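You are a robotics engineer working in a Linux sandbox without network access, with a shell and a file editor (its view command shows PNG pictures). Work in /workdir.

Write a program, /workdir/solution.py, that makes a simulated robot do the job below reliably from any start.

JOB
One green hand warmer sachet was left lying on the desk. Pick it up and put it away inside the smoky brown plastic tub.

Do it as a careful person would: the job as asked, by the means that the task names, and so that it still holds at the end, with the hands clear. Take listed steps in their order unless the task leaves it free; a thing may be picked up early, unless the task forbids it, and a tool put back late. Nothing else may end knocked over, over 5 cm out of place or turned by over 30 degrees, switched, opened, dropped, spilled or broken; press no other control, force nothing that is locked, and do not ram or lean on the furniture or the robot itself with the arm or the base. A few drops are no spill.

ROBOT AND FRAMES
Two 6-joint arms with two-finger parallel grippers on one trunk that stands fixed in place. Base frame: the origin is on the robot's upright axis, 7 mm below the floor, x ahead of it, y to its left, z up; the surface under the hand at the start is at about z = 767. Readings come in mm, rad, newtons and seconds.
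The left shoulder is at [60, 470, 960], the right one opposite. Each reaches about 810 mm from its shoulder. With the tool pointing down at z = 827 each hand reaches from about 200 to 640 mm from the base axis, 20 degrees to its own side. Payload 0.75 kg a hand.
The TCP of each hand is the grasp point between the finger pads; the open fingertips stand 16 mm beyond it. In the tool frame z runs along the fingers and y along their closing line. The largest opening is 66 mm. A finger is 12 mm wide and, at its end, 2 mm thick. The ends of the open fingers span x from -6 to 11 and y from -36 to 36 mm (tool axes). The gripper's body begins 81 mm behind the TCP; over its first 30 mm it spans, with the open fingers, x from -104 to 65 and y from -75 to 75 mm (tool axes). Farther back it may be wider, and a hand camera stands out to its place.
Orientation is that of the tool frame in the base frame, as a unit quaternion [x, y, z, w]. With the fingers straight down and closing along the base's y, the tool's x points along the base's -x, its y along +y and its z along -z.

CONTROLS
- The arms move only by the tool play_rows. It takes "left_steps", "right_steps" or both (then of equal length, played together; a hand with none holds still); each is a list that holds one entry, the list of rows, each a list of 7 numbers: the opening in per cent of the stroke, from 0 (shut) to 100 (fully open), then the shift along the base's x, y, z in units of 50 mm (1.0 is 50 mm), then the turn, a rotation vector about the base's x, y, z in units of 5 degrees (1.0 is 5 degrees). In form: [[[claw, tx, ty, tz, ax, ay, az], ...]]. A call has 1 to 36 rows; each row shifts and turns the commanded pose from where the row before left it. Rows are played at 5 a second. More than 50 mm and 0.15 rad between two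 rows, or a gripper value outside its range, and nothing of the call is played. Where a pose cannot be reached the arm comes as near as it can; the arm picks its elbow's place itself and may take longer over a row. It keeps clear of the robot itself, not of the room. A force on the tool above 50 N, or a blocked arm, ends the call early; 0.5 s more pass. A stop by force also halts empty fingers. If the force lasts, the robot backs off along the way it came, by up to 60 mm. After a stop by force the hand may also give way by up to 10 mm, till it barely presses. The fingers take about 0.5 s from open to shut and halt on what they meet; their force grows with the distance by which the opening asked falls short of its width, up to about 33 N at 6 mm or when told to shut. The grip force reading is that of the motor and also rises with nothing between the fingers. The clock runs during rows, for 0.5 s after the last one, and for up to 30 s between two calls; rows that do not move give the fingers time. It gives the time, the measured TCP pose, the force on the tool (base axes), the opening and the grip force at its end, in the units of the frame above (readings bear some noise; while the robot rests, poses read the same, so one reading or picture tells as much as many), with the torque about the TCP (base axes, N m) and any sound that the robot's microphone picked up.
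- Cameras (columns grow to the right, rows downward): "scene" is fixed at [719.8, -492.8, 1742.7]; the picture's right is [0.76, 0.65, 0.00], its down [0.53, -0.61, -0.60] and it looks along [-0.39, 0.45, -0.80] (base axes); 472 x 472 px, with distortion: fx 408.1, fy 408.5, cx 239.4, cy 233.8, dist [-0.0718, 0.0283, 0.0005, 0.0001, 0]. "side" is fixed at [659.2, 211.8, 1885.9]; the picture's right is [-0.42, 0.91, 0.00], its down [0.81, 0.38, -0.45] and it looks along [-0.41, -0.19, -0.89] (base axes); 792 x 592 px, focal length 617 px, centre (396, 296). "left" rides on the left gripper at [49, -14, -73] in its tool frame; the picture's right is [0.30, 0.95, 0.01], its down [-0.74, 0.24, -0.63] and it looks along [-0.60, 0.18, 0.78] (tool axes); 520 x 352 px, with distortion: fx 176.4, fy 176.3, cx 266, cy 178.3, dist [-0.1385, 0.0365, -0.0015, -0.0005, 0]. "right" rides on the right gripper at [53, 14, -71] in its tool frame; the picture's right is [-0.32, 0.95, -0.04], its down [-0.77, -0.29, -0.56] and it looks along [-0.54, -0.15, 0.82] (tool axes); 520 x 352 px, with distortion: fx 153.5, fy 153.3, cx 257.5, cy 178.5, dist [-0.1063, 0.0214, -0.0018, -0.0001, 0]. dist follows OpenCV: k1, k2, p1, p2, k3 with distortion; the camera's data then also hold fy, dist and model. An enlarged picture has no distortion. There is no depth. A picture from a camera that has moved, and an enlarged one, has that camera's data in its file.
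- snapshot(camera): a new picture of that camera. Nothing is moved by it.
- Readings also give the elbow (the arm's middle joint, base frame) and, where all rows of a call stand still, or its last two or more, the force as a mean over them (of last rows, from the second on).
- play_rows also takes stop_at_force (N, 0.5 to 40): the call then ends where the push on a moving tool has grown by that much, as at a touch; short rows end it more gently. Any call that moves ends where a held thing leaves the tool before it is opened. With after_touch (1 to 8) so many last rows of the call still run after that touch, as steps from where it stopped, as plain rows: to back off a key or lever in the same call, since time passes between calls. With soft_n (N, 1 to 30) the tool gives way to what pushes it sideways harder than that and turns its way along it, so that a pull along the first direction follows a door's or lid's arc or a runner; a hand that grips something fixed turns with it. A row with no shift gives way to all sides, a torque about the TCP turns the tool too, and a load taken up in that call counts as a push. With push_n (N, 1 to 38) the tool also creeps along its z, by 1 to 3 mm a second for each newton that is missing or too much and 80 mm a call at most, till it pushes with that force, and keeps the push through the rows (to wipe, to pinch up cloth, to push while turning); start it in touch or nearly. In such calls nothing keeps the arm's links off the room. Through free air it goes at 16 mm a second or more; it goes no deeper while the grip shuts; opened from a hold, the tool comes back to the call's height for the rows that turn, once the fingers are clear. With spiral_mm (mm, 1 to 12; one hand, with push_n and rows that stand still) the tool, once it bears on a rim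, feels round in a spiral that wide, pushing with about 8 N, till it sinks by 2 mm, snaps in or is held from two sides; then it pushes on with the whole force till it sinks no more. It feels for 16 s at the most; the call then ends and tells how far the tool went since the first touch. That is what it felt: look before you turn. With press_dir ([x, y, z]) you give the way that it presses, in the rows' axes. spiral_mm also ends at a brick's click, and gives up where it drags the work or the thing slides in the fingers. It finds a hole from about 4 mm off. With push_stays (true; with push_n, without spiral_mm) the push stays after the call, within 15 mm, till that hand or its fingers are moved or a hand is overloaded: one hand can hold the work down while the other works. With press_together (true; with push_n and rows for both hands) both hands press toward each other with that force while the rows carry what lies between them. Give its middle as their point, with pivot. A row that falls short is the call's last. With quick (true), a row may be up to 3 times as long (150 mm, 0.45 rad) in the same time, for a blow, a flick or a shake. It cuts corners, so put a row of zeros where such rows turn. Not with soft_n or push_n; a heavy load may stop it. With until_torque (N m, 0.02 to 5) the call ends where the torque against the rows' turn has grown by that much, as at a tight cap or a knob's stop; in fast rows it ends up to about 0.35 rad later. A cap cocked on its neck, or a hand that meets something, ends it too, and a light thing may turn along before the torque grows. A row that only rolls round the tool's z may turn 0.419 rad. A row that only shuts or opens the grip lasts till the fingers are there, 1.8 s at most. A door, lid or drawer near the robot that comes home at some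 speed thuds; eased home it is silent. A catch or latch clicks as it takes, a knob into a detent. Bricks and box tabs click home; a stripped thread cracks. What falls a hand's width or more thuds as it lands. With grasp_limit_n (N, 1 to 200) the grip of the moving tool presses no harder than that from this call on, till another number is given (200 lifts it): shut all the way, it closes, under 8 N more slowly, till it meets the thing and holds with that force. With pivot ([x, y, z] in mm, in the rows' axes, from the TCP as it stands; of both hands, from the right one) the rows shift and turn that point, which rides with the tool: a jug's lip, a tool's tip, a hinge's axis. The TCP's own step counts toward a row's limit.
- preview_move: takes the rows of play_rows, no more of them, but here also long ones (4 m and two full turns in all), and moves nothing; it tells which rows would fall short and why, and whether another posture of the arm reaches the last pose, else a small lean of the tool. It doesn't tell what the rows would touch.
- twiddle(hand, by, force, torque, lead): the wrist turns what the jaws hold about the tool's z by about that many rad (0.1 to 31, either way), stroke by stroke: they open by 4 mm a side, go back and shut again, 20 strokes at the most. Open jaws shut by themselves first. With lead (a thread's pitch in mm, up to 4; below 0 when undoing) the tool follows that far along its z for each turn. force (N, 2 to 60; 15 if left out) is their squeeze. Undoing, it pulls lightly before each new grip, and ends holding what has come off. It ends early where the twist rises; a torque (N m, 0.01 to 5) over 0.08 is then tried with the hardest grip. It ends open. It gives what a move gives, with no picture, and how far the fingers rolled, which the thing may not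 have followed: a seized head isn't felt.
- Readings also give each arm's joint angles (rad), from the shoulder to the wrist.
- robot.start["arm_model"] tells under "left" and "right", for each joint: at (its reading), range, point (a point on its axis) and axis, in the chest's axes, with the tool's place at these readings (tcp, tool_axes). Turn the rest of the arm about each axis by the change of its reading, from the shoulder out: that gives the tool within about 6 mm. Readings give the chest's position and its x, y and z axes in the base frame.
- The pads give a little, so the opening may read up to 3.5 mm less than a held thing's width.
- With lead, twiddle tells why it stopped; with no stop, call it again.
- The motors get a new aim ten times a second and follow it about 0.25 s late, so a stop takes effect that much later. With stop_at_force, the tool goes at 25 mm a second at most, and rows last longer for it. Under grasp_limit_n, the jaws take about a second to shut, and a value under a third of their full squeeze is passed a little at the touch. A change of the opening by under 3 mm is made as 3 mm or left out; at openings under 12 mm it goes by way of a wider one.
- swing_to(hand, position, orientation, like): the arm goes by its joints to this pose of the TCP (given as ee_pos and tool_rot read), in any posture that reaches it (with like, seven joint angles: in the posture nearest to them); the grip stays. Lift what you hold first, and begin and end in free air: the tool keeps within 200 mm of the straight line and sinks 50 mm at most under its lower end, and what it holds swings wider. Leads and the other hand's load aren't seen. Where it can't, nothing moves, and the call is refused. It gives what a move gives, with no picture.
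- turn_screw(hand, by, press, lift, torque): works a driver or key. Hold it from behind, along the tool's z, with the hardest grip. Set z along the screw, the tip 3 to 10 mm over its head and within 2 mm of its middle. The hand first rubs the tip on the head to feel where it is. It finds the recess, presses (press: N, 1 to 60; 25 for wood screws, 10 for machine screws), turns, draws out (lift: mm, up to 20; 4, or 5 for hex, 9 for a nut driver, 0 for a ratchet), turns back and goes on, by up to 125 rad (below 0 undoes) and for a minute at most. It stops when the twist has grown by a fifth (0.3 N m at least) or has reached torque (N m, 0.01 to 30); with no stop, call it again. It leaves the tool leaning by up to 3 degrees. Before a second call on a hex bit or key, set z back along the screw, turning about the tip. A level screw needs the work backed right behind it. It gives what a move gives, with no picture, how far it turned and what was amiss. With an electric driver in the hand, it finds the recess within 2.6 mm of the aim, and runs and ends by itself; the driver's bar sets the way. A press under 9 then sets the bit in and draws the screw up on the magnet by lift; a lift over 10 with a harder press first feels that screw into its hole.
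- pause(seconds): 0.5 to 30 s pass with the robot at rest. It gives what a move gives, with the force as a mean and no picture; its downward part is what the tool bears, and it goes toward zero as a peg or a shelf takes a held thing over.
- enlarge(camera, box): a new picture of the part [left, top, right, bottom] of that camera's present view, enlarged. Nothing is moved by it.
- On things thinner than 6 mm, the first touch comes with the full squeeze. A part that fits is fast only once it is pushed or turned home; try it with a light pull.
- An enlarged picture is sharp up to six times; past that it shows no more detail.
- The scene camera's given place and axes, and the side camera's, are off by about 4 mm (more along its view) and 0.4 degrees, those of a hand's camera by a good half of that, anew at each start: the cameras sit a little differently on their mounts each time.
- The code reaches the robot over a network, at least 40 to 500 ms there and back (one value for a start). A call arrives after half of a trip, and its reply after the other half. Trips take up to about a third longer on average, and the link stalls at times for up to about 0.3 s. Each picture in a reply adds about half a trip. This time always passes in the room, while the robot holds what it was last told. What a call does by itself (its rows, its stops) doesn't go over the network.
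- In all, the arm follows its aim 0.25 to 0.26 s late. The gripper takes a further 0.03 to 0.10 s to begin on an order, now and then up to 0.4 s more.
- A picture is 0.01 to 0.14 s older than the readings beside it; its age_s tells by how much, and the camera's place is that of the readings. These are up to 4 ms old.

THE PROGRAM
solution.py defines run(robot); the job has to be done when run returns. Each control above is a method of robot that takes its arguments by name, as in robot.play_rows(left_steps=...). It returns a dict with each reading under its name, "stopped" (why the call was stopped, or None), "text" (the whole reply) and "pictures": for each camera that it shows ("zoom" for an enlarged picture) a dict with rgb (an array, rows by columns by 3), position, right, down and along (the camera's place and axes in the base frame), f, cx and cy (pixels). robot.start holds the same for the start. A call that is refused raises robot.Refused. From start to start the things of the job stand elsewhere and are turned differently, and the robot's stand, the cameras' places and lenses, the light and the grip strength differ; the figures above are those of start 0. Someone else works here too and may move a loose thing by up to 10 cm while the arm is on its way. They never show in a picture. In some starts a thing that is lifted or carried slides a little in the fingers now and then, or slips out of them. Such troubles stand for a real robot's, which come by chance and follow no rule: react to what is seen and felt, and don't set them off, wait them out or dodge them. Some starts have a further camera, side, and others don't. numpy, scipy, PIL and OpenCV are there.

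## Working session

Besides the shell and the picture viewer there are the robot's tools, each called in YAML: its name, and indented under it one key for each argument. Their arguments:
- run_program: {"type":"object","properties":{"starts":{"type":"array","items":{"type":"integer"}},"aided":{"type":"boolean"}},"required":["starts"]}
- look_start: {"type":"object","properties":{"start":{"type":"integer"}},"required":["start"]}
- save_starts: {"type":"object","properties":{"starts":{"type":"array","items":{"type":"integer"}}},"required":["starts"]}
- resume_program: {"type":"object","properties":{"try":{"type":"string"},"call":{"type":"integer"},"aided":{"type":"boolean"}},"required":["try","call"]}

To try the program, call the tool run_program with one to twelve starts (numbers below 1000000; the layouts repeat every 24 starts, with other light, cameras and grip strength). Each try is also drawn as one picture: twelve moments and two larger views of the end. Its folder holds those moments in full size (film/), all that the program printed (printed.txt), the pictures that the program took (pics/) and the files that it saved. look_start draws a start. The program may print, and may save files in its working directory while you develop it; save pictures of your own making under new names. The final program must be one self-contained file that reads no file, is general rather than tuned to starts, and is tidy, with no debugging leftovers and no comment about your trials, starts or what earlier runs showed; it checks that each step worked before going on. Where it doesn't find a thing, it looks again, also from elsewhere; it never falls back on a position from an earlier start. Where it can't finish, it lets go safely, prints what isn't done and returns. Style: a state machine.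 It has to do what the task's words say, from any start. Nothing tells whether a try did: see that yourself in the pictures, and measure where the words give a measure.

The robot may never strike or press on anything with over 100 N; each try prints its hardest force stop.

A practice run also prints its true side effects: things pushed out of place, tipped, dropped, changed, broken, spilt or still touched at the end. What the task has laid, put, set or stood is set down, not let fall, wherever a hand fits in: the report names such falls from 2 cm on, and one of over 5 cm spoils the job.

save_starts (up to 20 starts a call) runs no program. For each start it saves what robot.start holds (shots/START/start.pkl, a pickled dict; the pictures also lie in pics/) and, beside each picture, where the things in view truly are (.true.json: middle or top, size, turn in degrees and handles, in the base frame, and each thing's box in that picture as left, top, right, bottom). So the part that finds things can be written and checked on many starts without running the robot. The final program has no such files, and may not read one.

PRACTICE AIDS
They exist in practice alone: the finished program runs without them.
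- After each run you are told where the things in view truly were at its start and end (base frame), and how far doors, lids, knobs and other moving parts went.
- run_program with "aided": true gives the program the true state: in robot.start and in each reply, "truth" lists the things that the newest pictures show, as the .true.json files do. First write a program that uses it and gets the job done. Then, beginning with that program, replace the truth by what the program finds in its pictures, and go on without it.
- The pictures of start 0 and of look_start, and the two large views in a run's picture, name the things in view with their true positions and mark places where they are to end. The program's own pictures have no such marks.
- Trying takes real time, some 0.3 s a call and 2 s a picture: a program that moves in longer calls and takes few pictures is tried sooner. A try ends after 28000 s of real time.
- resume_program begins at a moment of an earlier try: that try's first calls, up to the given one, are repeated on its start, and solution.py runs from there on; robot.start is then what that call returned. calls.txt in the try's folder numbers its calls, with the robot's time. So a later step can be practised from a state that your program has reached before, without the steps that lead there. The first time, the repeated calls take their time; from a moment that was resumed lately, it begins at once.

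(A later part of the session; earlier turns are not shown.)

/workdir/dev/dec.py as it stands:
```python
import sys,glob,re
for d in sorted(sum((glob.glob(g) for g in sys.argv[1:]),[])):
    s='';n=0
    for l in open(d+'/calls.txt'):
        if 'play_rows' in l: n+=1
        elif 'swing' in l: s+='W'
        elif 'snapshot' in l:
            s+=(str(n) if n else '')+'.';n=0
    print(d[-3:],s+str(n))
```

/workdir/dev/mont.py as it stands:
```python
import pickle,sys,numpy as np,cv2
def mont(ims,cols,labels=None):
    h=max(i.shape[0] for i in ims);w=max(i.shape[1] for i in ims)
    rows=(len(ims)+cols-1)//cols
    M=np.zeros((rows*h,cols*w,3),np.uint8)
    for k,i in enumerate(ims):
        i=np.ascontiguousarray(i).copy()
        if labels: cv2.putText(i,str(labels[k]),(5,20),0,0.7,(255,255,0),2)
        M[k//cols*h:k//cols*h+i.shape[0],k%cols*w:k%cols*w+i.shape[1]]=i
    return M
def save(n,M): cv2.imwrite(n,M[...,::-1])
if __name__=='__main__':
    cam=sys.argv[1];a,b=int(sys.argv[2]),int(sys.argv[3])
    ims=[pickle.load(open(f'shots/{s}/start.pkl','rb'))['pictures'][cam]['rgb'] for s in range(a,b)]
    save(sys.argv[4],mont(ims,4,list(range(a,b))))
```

```bash
cd /workdir && python dev/dec.py 'runs/079_*'; cat runs/079_start672/calls.txt | cut -c1-220; cat runs/079_start673/calls.txt | cut -c1-220 | tail -40
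cat > /tmp/m.py <<'E'
import sys; sys.path.insert(0,'dev')
from mont import *
from PIL import Image
import numpy as np, glob
ds=['runs/078_start671']+sorted(glob.glob('runs/079_*'))
ims=[np.array(Image.open(d+'/film.png').convert('RGB'))[600:1000,120:520] for d in ds]
save('/tmp/ends079.png',mont(ims,5,[d[-3:] for d in ds]))
E
python /tmp/m.py
```

```text
672 ..2...1...3.6..2...1...5..1.1
673 ..3...1...4...1...1...3.6..1...2...1..7.1.2.1.2.2
674 ..2...1...4...1...3.6..2...1...1..9.1.2.1.2.1
675 ..2...1...3.6..1...2...1..8.1.1.1.2.1
676 ..2...1...4...1...3.6..1...2...1..8.1.2.1.2.1
677 ..2...1...3.6..1...2...1..8.1.1.1.2.1
678 ..2...1...2.6..1...1...1..8.1.2.1.2.1
679 ..2...1...4...1...3.6..3...2...1..8.1.1.1.2.2
680 ..2...1...3...1...4.6..1...2...1..8.1.1.1.2.1
681 ..2...1...3.6..2...2...1..8.1.1.1.2.1
682 ..2...1...3.6..2...1...1..7.1.9.1.1.1.2.1
683 ..2...1...4...1...3.6..2...1...1..8.1.1.1.2.1
1 0.1 s snapshot
2 0.3 s snapshot
3 6.3 s play_rows
4 10.8 s play_rows
5 11.0 s snapshot
6 11.1 s snapshot
7 11.3 s snapshot
8 13.4 s play_rows
9 13.5 s snapshot
10 13.7 s snapshot
11 13.9 s snapshot
12 15.6 s play_rows
13 17.2 s play_rows
14 18.8 s play_rows
15 18.9 s snapshot
16 20.4 s play_rows
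17 22.6 s play_rows
18 24.1 s play_rows
19 26.3 s play_rows
20 29.7 s play_rows
21 30.9 s play_rows
22 31.0 s snapshot
23 31.2 s snapshot
24 34.7 s play_rows
25 35.7 s play_rows
26 35.8 s snapshot
27 36.4 s snapshot
28 36.6 s snapshot
29 39.1 s play_rows
30 39.2 s snapshot
31 39.8 s snapshot
32 40.0 s snapshot
33 42.8 s play_rows
34 43.8 s play_rows
35 45.2 s play_rows
36 47.8 s play_rows
37 52.2 s play_rows
38 52.3 s snapshot
39 52.5 s snapshot
40 59.5 s play_rows
41 59.6 s snapshot
42 63.6 s play_rows
32 47.0 s play_rows
33 49.1 s play_rows
34 52.0 s play_rows
35 54.7 s play_rows
36 58.2 s play_rows
37 59.9 s play_rows
38 60.2 s snapshot
39 60.5 s snapshot
40 65.0 s play_rows
41 65.2 s snapshot
42 66.0 s snapshot
43 66.3 s snapshot
44 68.9 s play_rows
45 70.4 s play_rows
46 70.6 s snapshot
47 71.4 s snapshot
48 71.7 s snapshot
49 73.5 s play_rows
50 73.8 s snapshot
51 74.1 s snapshot
52 75.9 s play_rows
53 77.7 s play_rows
54 79.1 s play_rows
55 80.4 s play_rows
56 82.3 s play_rows
57 84.5 s play_rows
58 85.6 s play_rows
59 85.8 s snapshot
60 87.0 s play_rows
61 87.2 s snapshot
62 89.2 s play_rows
63 90.7 s play_rows
64 90.9 s snapshot
65 92.1 s play_rows
66 92.3 s snapshot
67 94.6 s play_rows
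68 95.9 s play_rows
69 96.1 s snapshot
70 104.5 s play_rows
71 105.6 s play_rows
```

View /tmp/ends079.png

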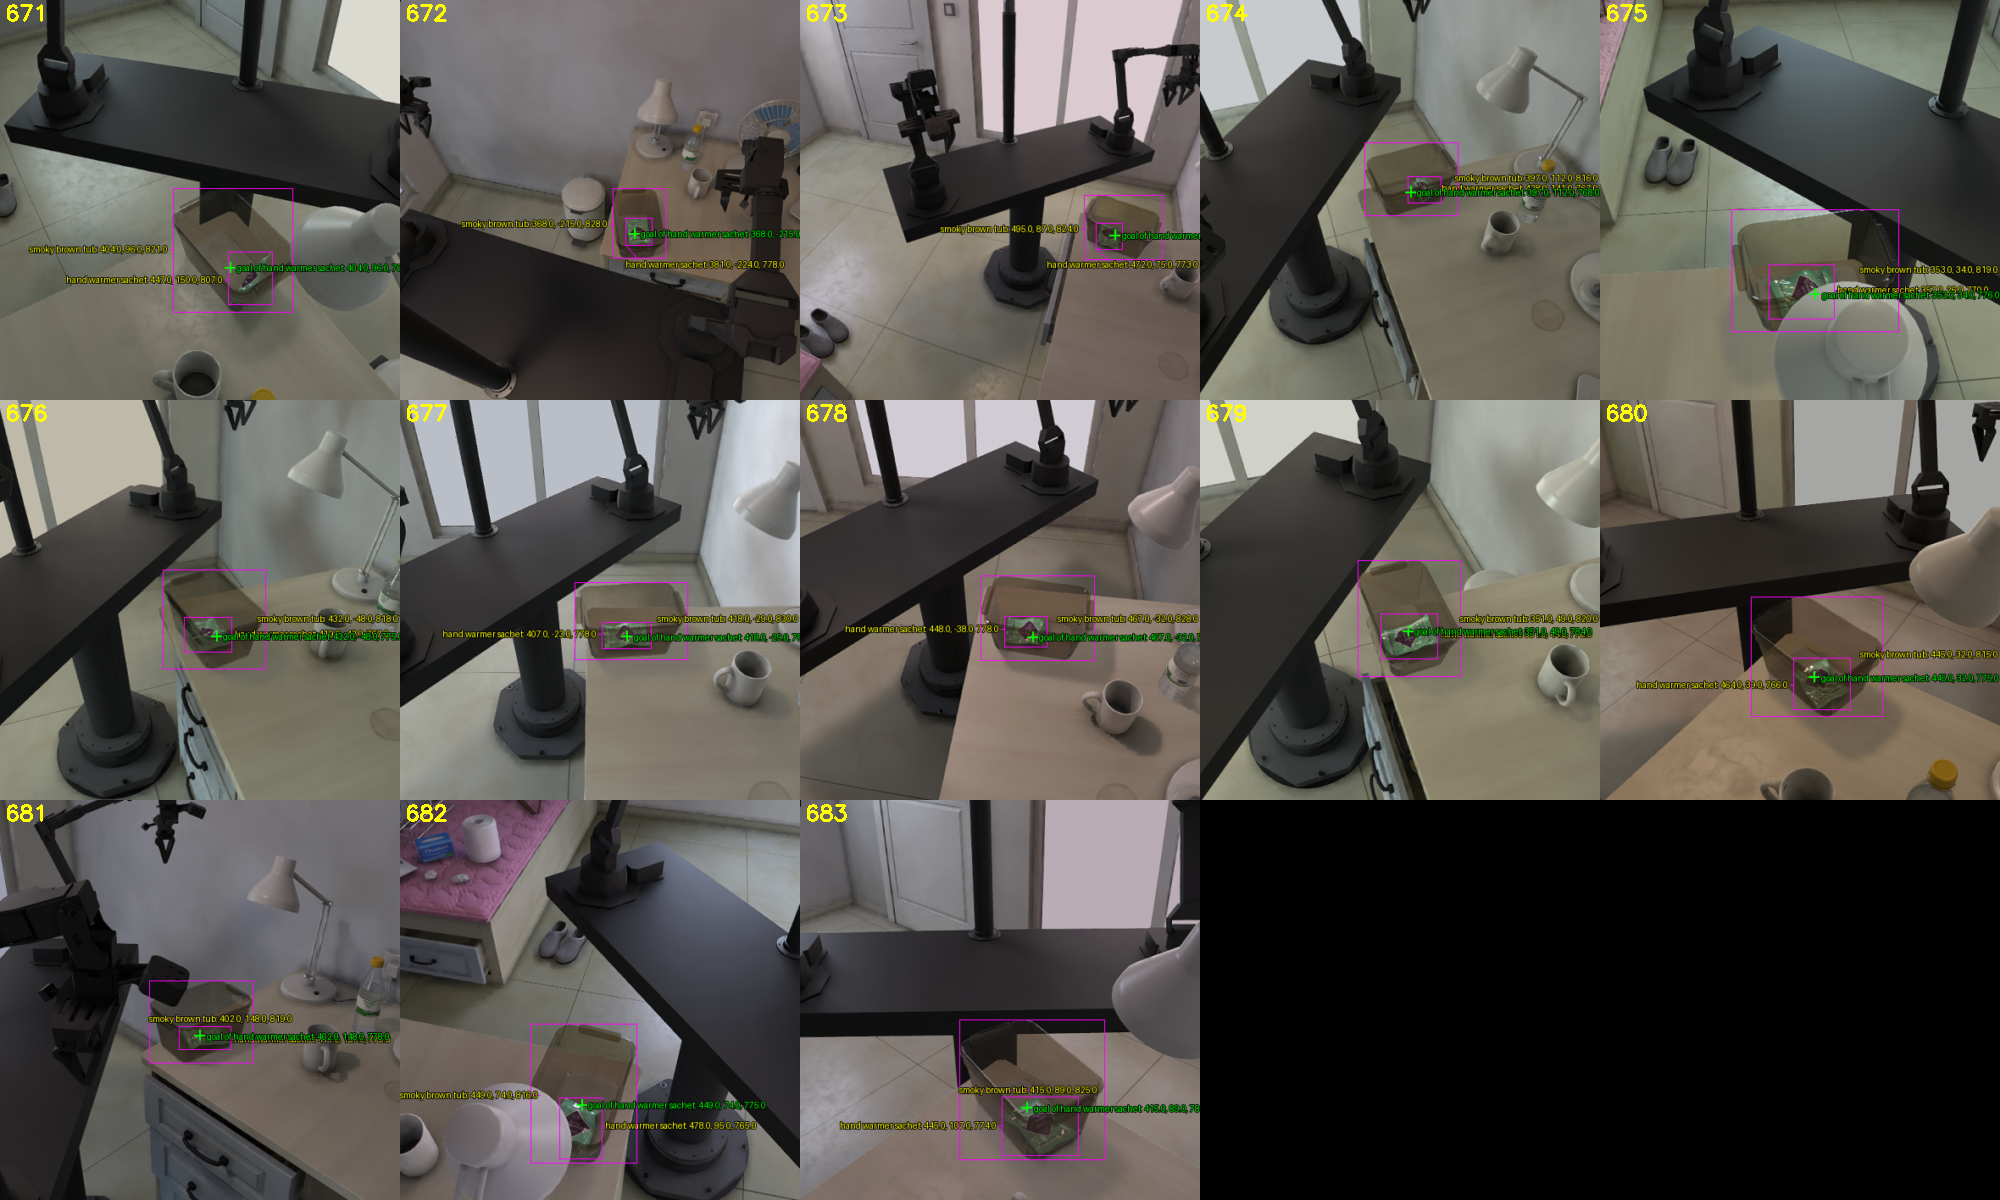

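```bash
cd /workdir && cat solution.py | sed -n 1,520p
```

```text
"""Put the green hand warmer sachet into the smoky brown tub.

The sachet is wider than the gripper but soft, so a fold of it is pinched up. It is
carried hanging, and lowered onto the tub's floor before the fingers open.
Lengths are in mm, in the base frame unless said otherwise.
"""
from collections import Counter, namedtuple
from enum import Enum

import cv2
import numpy as np
from scipy.spatial.transform import Rotation as Rot

UP = np.array([0.0, 0.0, 1.0])
DESK_GUESS = 760.0                  # a desk's usual height; replaced by touch
SACHET_SIZE = (118.0, 82.0)
SACHET_THICKNESS = 4.0              # as pressed by the fingertips
TUB_HEIGHT = 122.0
TUB_RIM = (116.0, 77.0, 26.0)       # half length, half width, corner radius
TUB_MOUTH = (110.0, 72.0, 22.0)
TUB_FOOT = (92.0, 54.0, 18.0)
TUB_HANDLES = (127.0, 42.0, 4.0)


# ---------------------------------------------------------------- geometry

class Pose(namedtuple("Pose", "p R")):
    """A frame, given by its origin and its rotation."""

    def to_base(self, points):
        return self.R.apply(points) + self.p

    def to_local(self, points):
        return self.R.inv().apply(np.asarray(points) - self.p)

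    def shifted(self, step):
        return Pose(self.p + step, self.R)

    def at_height(self, z):
        return Pose(np.r_[self.p[:2], z], self.R)

    def turned(self, turn, pivot):
        return Pose(pivot + turn.apply(self.p - pivot), turn * self.R)


def unit(v):
    return np.asarray(v, float) / max(np.linalg.norm(v), 1e-9)


def level(v):
    return np.asarray(v, float) * [1, 1, 0]


def about_z(angle):
    return Rot.from_rotvec(np.multiply.outer(angle, UP))


def heading(v):
    return np.arctan2(v[1], v[0])


def grid(*axes):
    return np.stack(np.meshgrid(*axes, indexing="ij"), -1).reshape(-1, len(axes)).astype(float)


def rounded_outline(half_length, half_width, radius):
    a = np.radians(np.add.outer([0, 90, 180, 270], np.linspace(0.1, 89.9, 7))).ravel()
    ring = np.c_[np.cos(a), np.sin(a)]
    return np.sign(ring) * [half_length - radius, half_width - radius] + radius * ring


def rounded_distance(x, y, half_length, half_width, radius):
    """Signed distance from a rounded rectangle, negative inside."""
    qx, qy = abs(x) - half_length + radius, abs(y) - half_width + radius
    outside = np.hypot(np.maximum(qx, 0), np.maximum(qy, 0))
    return outside + np.minimum(np.maximum(qx, qy), 0) - radius


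def hull(points):
    """Convex hull of 2-D points, counter-clockwise."""
    return cv2.convexHull(np.ascontiguousarray(points, np.float32))[:, 0]


# ------------------------------------------------------------------ vision

SLIDES = grid(range(-98, 99, 7), range(-98, 99, 7), [0], [0], [0], [0])
Sighting = namedtuple("Sighting", "pose score")


class View:
    """A picture with its camera model and maps of colour ratios."""

    def __init__(self, picture):
        self.eye = np.array(picture["position"], float)
        self.axes = np.array([picture["right"], picture["down"], picture["along"]], float)
        self.focal = np.array([picture["f"], picture.get("fy", picture["f"])], float)
        self.centre = np.array([picture["cx"], picture["cy"]], float)
        self.dist = np.array(picture.get("dist", np.zeros(5)), float)
        smooth = cv2.GaussianBlur(np.asarray(picture["rgb"], np.float32), (0, 0), 0.9)
        red, green, blue = np.moveaxis(np.log(smooth + 6), 2, 0)
        self.size = np.array(green.shape[::-1])
        bright = green >= np.median(green)
        self.light, self.green, self.brown = (
            m - np.median(m[bright]) for m in (green, green - red, red - blue))

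    def turn(self, turn, pivot):
        self.eye, self.axes = pivot + turn.apply(self.eye - pivot), turn.apply(self.axes)

    def pixels(self, points):
        """Pixels of points (..., 3); NaN where a point is out of sight."""
        local = (points - self.eye) @ self.axes.T
        depth = np.maximum(local[..., 2], 1e-3)
        x, y = local[..., 0] / depth, local[..., 1] / depth
        k1, k2, p1, p2, k3 = self.dist
        r2 = x * x + y * y
        gain = 1 + r2 * (k1 + r2 * (k2 + r2 * k3))
        uv = np.stack([x * gain + 2 * p1 * x * y + p2 * (r2 + 2 * x * x),
                       y * gain + 2 * p2 * x * y + p1 * (r2 + 2 * y * y)], -1)
        uv = uv * self.focal + self.centre
        uv[(r2 > 8) | ((uv < 0) | (uv > self.size - 1)).any(-1)] = np.nan
        return uv

    def on_plane(self, pixels, height):
        """Where the rays through the pixels meet a level plane."""
        matrix = np.array([[self.focal[0], 0, self.centre[0]],
                           [0, self.focal[1], self.centre[1]], [0, 0, 1]])
        flat = cv2.undistortPointsIter(np.asarray(pixels, float).reshape(-1, 1, 2), matrix,
                                       self.dist, None, None, (cv2.TERM_CRITERIA_COUNT, 30, 0))
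        rays = np.c_[flat[:, 0], np.ones(len(flat))] @ self.axes
        return self.eye + rays * ((height - self.eye[2]) / np.minimum(rays[:, 2:], -0.05))

    def sample(self, image, points):
        """Values of a map at points (n, m, 3); NaN where out of sight."""
        uv = np.nan_to_num(self.pixels(points), nan=-9).astype(np.float32)
        return cv2.remap(image, uv, None, cv2.INTER_LINEAR, borderValue=(np.nan,) * 4)


class Patch:
    """A green region of a view, laid onto a level plane."""

    def __init__(self, view, points, height):
        self.view, self.outline = view, hull(points[:, :2])
        m = cv2.moments(self.outline)
        area = max(m["m00"], 1e-6)
        self.centre = np.array([m["m10"] / area, m["m01"] / area, height])
        self.share = area / np.prod(SACHET_SIZE)
        self.span = 2 * cv2.minEnclosingCircle(self.outline)[1]

    def extent(self, direction):
        """How far the patch reaches from its centre along a direction."""
        return ((self.outline - self.centre[:2]) @ direction[:2]).max()

    def depths(self, points):
        """How far inside each side of the outline the points lie."""
        sides = np.roll(self.outline, -1, 0) - self.outline
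        normals = np.c_[sides[:, 1], -sides[:, 0]] / np.linalg.norm(sides, axis=1, keepdims=True)
        return (self.outline * normals).sum(1) - np.asarray(points)[..., :2] @ normals.T

    def edge(self, direction, inset=0.0):
        """How far a ray from the centre runs before it comes within inset of the outline."""
        gaps = self.depths(self.centre)
        rates = gaps - self.depths(self.centre + direction)
        return ((gaps - inset)[rates > 0] / rates[rates > 0]).min()

    def matched_to(self, whole):
        """This close view of the sachet, corrected by the whole of it as it was seen before.

        What the picture's edge cuts off is filled in; else the size tells the plane's height.
        """
        body, centre = grid(range(-80, 81, 4), range(-80, 81, 4), [0]), self.centre
        body = body[whole.depths(whole.centre + body).min(1) > 0]
        for _ in range(12):
            seen = ~np.isnan(self.view.pixels(centre + body)[:, 0])
            centre = self.centre - body[seen].sum(0) / max(seen.sum(), 1)
        if seen.mean() < 0.93 and self.share < 0.93 * whole.share:
            return Patch(whole.view, whole.outline + (centre - whole.centre)[:2], centre[2])
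        eye, drop = self.view.eye, self.view.eye[2] - centre[2]
        scale = np.clip(np.sqrt(whole.share / self.share), 1 - 15 / drop, 1 + 12 / drop)
        return Patch(self.view, eye[:2] + scale * (self.outline - eye[:2]), eye[2] - scale * drop)


def green_mask(view):
    mask = (view.green > 0.10) & (view.green + view.brown > -0.02) & (view.light > -1.1)
    mask = cv2.morphologyEx(mask.astype(np.uint8), cv2.MORPH_OPEN, np.ones((3, 3)))
    return cv2.morphologyEx(mask, cv2.MORPH_CLOSE, np.ones((5, 5)))


def green_patches(view, height):
    """The green regions of a view; pieces that fit into one sachet are joined."""
    mask = green_mask(view)
    contours, _ = cv2.findContours(mask, cv2.RETR_EXTERNAL, cv2.CHAIN_APPROX_NONE)
    patches = []
    for contour in sorted(contours, key=cv2.contourArea, reverse=True)[:12]:
        inside = (cv2.fillPoly(np.zeros_like(mask), [contour], 1) & mask) > 0
        if cv2.contourArea(contour) < 25:
            continue
        pale = np.percentile(view.green[inside], 75) < 0.14
        yellowish = np.median((view.green + view.brown)[inside]) > 0.5
        if pale or yellowish:
            continue
        piece = Patch(view, view.on_plane(contour[:, 0], height), height)
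        for i, patch in enumerate(patches):
            joined = Patch(view, np.vstack([patch.outline, piece.outline]), height)
            if joined.span < 1.15 * np.hypot(*SACHET_SIZE) and joined.share < 1.25:
                patches[i] = joined
                break
        else:
            patches.append(piece)
    return patches


def likeliest_sachet(views, height, expected, anywhere):
    """The patch most like the sachet. Near the expected place a crumpled one will do."""
    def rating(patch):
        fit = min(patch.share, 1 / patch.share)
        if expected is not None and np.linalg.norm(level(patch.centre - expected)) < 170:
            return fit + 0.4
        return fit if anywhere else 0

    patches = [patch for view in views for patch in green_patches(view, height)
               if patch.span < 200 and 150 < patch.centre[0] < 900 and abs(patch.centre[1]) < 1100]
    return max((patch for patch in patches if rating(patch) > 0.5), key=rating, default=None)


def green_shift(before, after):
    """The share of the green that differs between two views, where no dark finger hides it."""
    lit = (np.minimum(before.light, after.light) > -0.8).astype(np.uint8)
    a, b = ((view.green > 0.2) & cv2.erode(lit, np.ones((5, 5))) for view in (before, after))
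    return cv2.erode(a ^ b, np.ones((3, 3))).sum() / ((a | b).sum() + 200)


def green_at(view, point):
    """Whether the view shows something green right at a point."""
    around = point + grid(*[range(-8, 9, 2)] * 3)
    return np.mean(view.sample(view.green, around[None]) > 0.14) > 0.02


def bare_share(patch, spot):
    """How much of the ground round a spot looks like the desk beside the patch."""
    view = patch.view
    ring = about_z(np.linspace(0, 2 * np.pi, 24, endpoint=False)).apply([1, 0, 0])
    beside = view.sample(view.brown, (patch.centre + 80 * ring)[None])
    around = spot + np.multiply.outer([20, 40, 60], ring)
    if np.isnan(beside).all():
        return 0.0
    like_desk = abs(view.sample(view.brown, around) - np.nanmedian(beside)) < 0.05
    return np.mean(like_desk | (view.sample(view.green, around) > 0.10))


def spaced_along(corners, height, count):
    """Evenly spaced points on a level counter-clockwise loop, and their outward normals."""
    corners = np.vstack([corners, corners[:1]])
    arc = np.r_[0, np.cumsum(np.linalg.norm(np.diff(corners, axis=0), axis=1))]
    at = np.linspace(0, arc[-1], count, endpoint=False)
    points = np.c_[np.interp(at, arc, corners[:, 0]), np.interp(at, arc, corners[:, 1]),
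                   np.full(count, height)]
    normals = np.cross(np.roll(points, -1, 0) - np.roll(points, 1, 0), UP)
    return points, normals / np.linalg.norm(normals, axis=1, keepdims=True)


def wall_edges(tub, eye):
    """Where the tub's walls end as seen from eye, with normals away from them (tub frame).

    These are the tub's outline and the border of its paler floor.
    """
    eye, rim_height, foot = tub.to_local(eye), TUB_HEIGHT - 2, rounded_outline(*TUB_FOOT)
    foot_at_rim = eye[:2] + (foot - eye[:2]) * (1 - rim_height / eye[2])
    outline, outward = spaced_along(hull(np.vstack([rounded_outline(*TUB_RIM), foot_at_rim])),
                                    rim_height, 90)
    on_handle = rounded_distance(*outline.T[:2], *TUB_HANDLES) < 0
    outline[on_handle, 0] = np.sign(outline[on_handle, 0]) * TUB_HANDLES[0]
    floor, to_wall = spaced_along(foot, 2, 50)
    inside = ((floor - eye) * to_wall).sum(1) > 0
    return np.vstack([outline, floor[inside]]), np.vstack([outward, -1.5 * to_wall[inside]])


def tub_scores(view, tub, changes, pivot, gap):
    """For each change of pose, how much of the walls' edges is browner and darker on the wall.

    A change is a shift and a rotation vector about the pivot.
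    """
    points, normals = wall_edges(tub, view.eye)
    turns = Rot.from_rotvec(changes[:, 3:]).as_matrix().transpose(0, 2, 1)
    origins = pivot + changes[:, None, :3]
    maps = np.dstack([view.brown, view.light, view.green])
    sides = [tub.to_base(points + side * normals) - pivot for side in (-gap, gap)]
    wall, beside = (view.sample(maps, side @ turns + origins) for side in sides)
    browner = np.clip((wall[..., 0] - beside[..., 0]) / 0.10, -0.5, 1)
    darker = np.clip((beside[..., 1] - wall[..., 1]) / 0.20, 0, 1)
    usable = ((beside[..., 1] > -0.9) & (wall[..., 1] > -1.2)
              & (np.maximum(wall[..., 2], beside[..., 2]) < 0.18))
    return np.where(usable, browner * (0.4 + 0.6 * darker), 0).mean(1)


def fit_tub(view, tub, pivot, spread, caution=0.0):
    """Refine the tub's pose by a narrowing random search."""
    rng = np.random.default_rng(0)
    mean, cov = np.zeros(6), 1.5 * np.eye(6)
    for gap in np.geomspace(10, 3, 12):
        trials = rng.multivariate_normal(mean, cov, 1200)
        scores = tub_scores(view, tub, trials * spread, pivot, gap)
        best = np.argsort(caution * (trials ** 2).sum(1) - scores)[:60]
        mean, cov = trials[best].mean(0), 1.5 * np.cov(trials[best].T) + 1e-3 * np.eye(6)
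    shift, turn = np.split(mean * spread, 2)
    return Sighting(tub.turned(Rot.from_rotvec(turn), pivot).shifted(shift), scores[best].mean())


def search_tub(view, desk):
    """The upright tub that best explains a view."""
    xs, ys = np.arange(150, 950, 6), np.arange(-900, 900, 6)
    cells = grid(xs, ys, [desk + 0.7 * TUB_HEIGHT]).reshape(len(xs), len(ys), 3)
    not_pink = view.green + view.brown > 0
    brown = np.nan_to_num(view.sample(np.clip(view.brown, 0, 0.4) * not_pink, cells))
    blobs = cv2.GaussianBlur(brown, (0, 0), 7) - 0.7 * cv2.GaussianBlur(brown, (0, 0), 25)
    found, slides = [], SLIDES[::2]
    for _ in range(3):
        spot = cells.reshape(-1, 3)[blobs.argmax()]
        blobs[np.linalg.norm(cells - spot, axis=2) < 130] = -1
        for yaw in np.radians(np.arange(0, 180, 9)):
            tub = Pose(level(spot) + desk * UP, about_z(yaw))
            scores = tub_scores(view, tub, slides, tub.p, 8)
            found.append(Sighting(tub.shifted(slides[scores.argmax(), :3]), scores.max()))
    found.sort(key=lambda sighting: -sighting.score)
    return max((fit_tub(view, tub, tub.p, [6, 6, 0, 0, 0, 0.06]) for tub, _ in found[:3]),
               key=lambda sighting: sighting.score)


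def tub_has_moved(views_and_tubs):
    """Whether the views fit the tub better somewhere else than where each saw it before."""
    scores = np.mean([tub_scores(view, tub, SLIDES, tub.p, 6) for view, tub in views_and_tubs], 0)
    stayed = np.linalg.norm(SLIDES, axis=1) < 12
    return scores[~stayed].max() > scores[stayed].max() + 0.03


def lies_in(tub, patch):
    """Whether the patch lies on the tub's floor or leans on the inside of a wall."""
    ray = patch.view.eye - patch.centre
    x, y, _ = tub.to_local(patch.centre + np.outer([0, 20, 40], ray / ray[2])).T
    return rounded_distance(x, y, *TUB_FOOT).min() < 8


# -------------------------------------------------------------------- arms

DOWN = Rot.from_quat([0, 1, 0, 0])
TIP = np.array([2.5, 0.0, 16.0])        # middle of the fingertips, from the TCP
WRIST = np.array([-2.5, 0.0, -216.0])   # from the fingertips
LINK = 303.0                            # upper arm and forearm alike
REACH = 596.0                           # shoulder to wrist, short of a straight elbow
SAG = 35.0                              # the wrist hangs up to this far under its aim
ELBOW = 3                               # among the joint angles
STRAIGHT = 0.2                          # the elbow's angle with the arm straight
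STROKE = 66.0


def tool_turn(yaw, lean):
    """Fingers down, turned by yaw about the vertical, then leaned by a level rotation vector."""
    return Rot.from_rotvec(lean) * about_z(yaw) * DOWN


def steps_along(path):
    """The TCP's shifts and turns from pose to pose, and a last step at rest."""
    steps = []
    for a, b in zip(path, path[1:]):
        shift, turn = b.to_base(-TIP) - a.to_base(-TIP), (b.R * a.R.inv()).as_rotvec()
        parts = int(max(np.linalg.norm(shift) / 40, np.linalg.norm(turn) / 0.13)) + 1
        steps += [np.r_[shift, turn] / parts] * parts
    return steps + [np.zeros(6)]


class Arm:
    """One arm. Its poses are those of the fingertips, with the tool's axes."""

    def __init__(self, robot, side):
        self.robot, self.side, self.reading = robot, side, robot.start
        self.opening = STROKE
        self.skew = Rot.identity()      # the hand's true axes in the axes that are read
        self.aim = self.read_turn       # the commanded orientation
        self.shoulder = np.add(robot.start["chest position"],
                               robot.start["arm_model"][side]["point"][1])
        picture = robot.start["pictures"][side]
        self.camera = self.pose.to_local(picture["position"])
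        self.gaze = self.pose.R.inv().apply(picture["along"])

    @property
    def read_turn(self):
        return Rot.from_quat(self.reading[self.side + "_tool_rot"])

    @property
    def pose(self):
        turn = self.read_turn
        return Pose(self.reading[self.side + "_ee_pos"] + turn.apply(TIP), turn * self.skew)

    @property
    def joints(self):
        return np.array(self.reading[self.side + "_joint angles"])

    @property
    def width(self):
        return self.reading[self.side + "_width"]

    @property
    def grip_force(self):
        return self.reading[self.side + "_gripper_force"]

    def look(self):
        view, hand = View(self.robot.snapshot(camera=self.side)["pictures"][self.side]), self.pose
        view.turn(hand.R * self.skew * hand.R.inv(), hand.p)
        return view

    def true_up(self, thing, view):
        """Correct hand and view by an upright thing that seems to lean; give its true pose."""
        hand, error = self.pose, Rot.from_rotvec(np.cross(thing.R.apply(UP), UP))
        self.skew = self.skew * hand.R.inv() * error * hand.R
        view.turn(error, hand.p)
        return thing.turned(error, hand.p)

    def body(self, opening):
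        """Points on the outside of fingers, rail, wrist and both camera housings."""
        y = opening / 2
        edges = [([-8, y + 2, 0], [-32, y + 27, -71], 5), ([8, y + 2, 0], [31, y + 27, -71], 5),
                 ([-27, 75, -96], [26, 75, -96], 3), ([-27, 75, -118], [26, 75, -118], 3),
                 ([-29, 56, -96], [-37, 0, -96], 4), ([28, 56, -96], [34, 0, -96], 4),
                 ([-98, 26, -114], [-57, 26, -134], 4), ([-107, 26, -134], [-98, 0, -114], 2),
                 ([26, 30, -120], [26, 30, -216], 4), ([-35, 30, -120], [-30, 30, -216], 4)]
        half = np.vstack([np.linspace(*edge) for edge in edges])
        housing = np.array([[7, 8, 0], [14, 8, -12], [-5, 8, -8]])
        return np.vstack([half, half * [1, -1, 1],
                          self.camera + housing, self.camera + housing * [1, -1, 1]])

    def outward(self, point):
        return unit(level(point - self.shoulder))

    def stretch(self, pose):
        return np.linalg.norm(pose.to_base(WRIST) + SAG * UP - self.shoulder)

    def reaches(self, tips, turn, reach=REACH):
        """Whether the wrist is within reach and bent enough to stay steerable."""
        wrist = np.atleast_2d(tips) + turn.apply(WRIST) + SAG * UP - self.shoulder
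        far, flat = np.linalg.norm(wrist, axis=1), np.linalg.norm(wrist[:, :2], axis=1)
        forearm = np.arctan2(wrist[:, 2], flat) - np.arccos(np.minimum(far / (2 * LINK), 1))
        fingers = turn.apply(UP)
        bend = forearm - np.arctan2(fingers[2], wrist[:, :2] @ fingers[:2] / flat)
        return (far <= reach) & (flat > 170) & (bend > 0.3)

    def within_reach(self, pose):
        """The pose, leaned outward about the fingertips as far as the arm's length needs."""
        step = Rot.from_rotvec(0.005 * np.cross(self.outward(pose.p), UP))
        for _ in range(240):
            if self.stretch(pose) <= REACH:
                break
            pose = Pose(pose.p, step * pose.R)
        return pose

    def coordinates(self, pose):
        """Position, yaw and lean; the yaw is kept within half a turn of the arm's own."""
        fingers = pose.R.apply(UP)
        lean = unit(np.cross(-UP, fingers)) * np.arccos(np.clip(-fingers[2], -1, 1))
        yaw = heading((Rot.from_rotvec(-lean) * pose.R).apply([-1, 0, 0]))
        own = heading(self.outward(pose.p))
        return np.r_[pose.p, own + (yaw - own + np.pi) % (2 * np.pi) - np.pi, lean]

    def roll(self, pose):
        return self.coordinates(pose)[3] - heading(self.outward(pose.p))

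    def play(self, steps, **options):
        """Play steps (shift in mm, turn in rad); False if the robot stopped them.

        Rows turn the aim, not the hand that trails it, so their axes are set off by that lag.
        """
        for part in np.split(np.array(steps), range(36, len(steps), 36)):
            lag = self.aim * self.read_turn.inv()
            turns = lag.apply(part[:, 3:])
            claw = np.full(len(part), 100 * self.opening / STROKE)
            rows = np.c_[claw, part[:, :3] / 50, np.degrees(turns) / 5].tolist()
            self.reading = self.robot.play_rows(**{self.side + "_steps": [rows]}, **options)
            if self.reading["stopped"]:
                self.aim = self.read_turn
                return False
            for turn in turns:
                self.aim = Rot.from_rotvec(turn) * self.aim
            if "out of reach" in self.reading["text"]:
                self.aim = self.read_turn
        return True

    def grip(self, opening, rows=3, **options):
        self.opening = opening
        return self.play(np.zeros((rows, 6)), **options)

    def bend_elbow(self):
        """Free an elbow that has gone past straight: raise the arm, straighten it, then bend it."""
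        hand, axis = self.pose, np.cross(UP, self.outward(self.pose.to_base(WRIST)))
        self.play(steps_along([hand.turned(Rot.from_rotvec(angle * axis), self.shoulder)
                               for angle in np.linspace(0, -0.35, 12)]))
        if self.pose.p[2] < hand.p[2] + 150:
            return
        self.play([np.r_[20 * unit(self.pose.to_base(WRIST) - self.shoulder), 0, 0, 0]] * 2)
        bent = self.pose.turned(Rot.from_rotvec(0.42 * axis), self.reading[self.side + "_elbow"])
        self.aim = bent.R * self.skew.inv()
        self.reading = self.robot.swing_to(
            hand=self.side, position=bent.to_base(-TIP).tolist(),
            orientation=self.aim.as_quat().tolist(), like=(self.joints + np.eye(7)[ELBOW]).tolist())

    def move(self, *waypoints, pace=25.0, tolerance=14.0, tries=4):
        """Go through the waypoints at pace mm a row; False if the hand did not get there.

        The soft joints leave the hand short, and the robot stops when a light hold seems lost
        to it, so what remains of the path is played again.
        """
        path, marks = [], [self.coordinates(pose) for pose in (self.pose, *waypoints)]
        for a, b in zip(marks, marks[1:]):
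            count = max(np.linalg.norm(b[:3] - a[:3]) / pace, np.linalg.norm(b[3:] - a[3:]) / 0.11)
            for c in np.linspace(a, b, int(count) + 2)[1:]:
                path.append(self.within_reach(Pose(c[:3], tool_turn(c[3], c[4:]))))
        for _ in range(tries + 8):
            played = self.play(steps_along([self.pose] + path))
            if self.joints[ELBOW] < STRAIGHT:
                self.bend_elbow()
                return False
            if not played and "held thing" not in self.reading["stopped"]:
                return False
```

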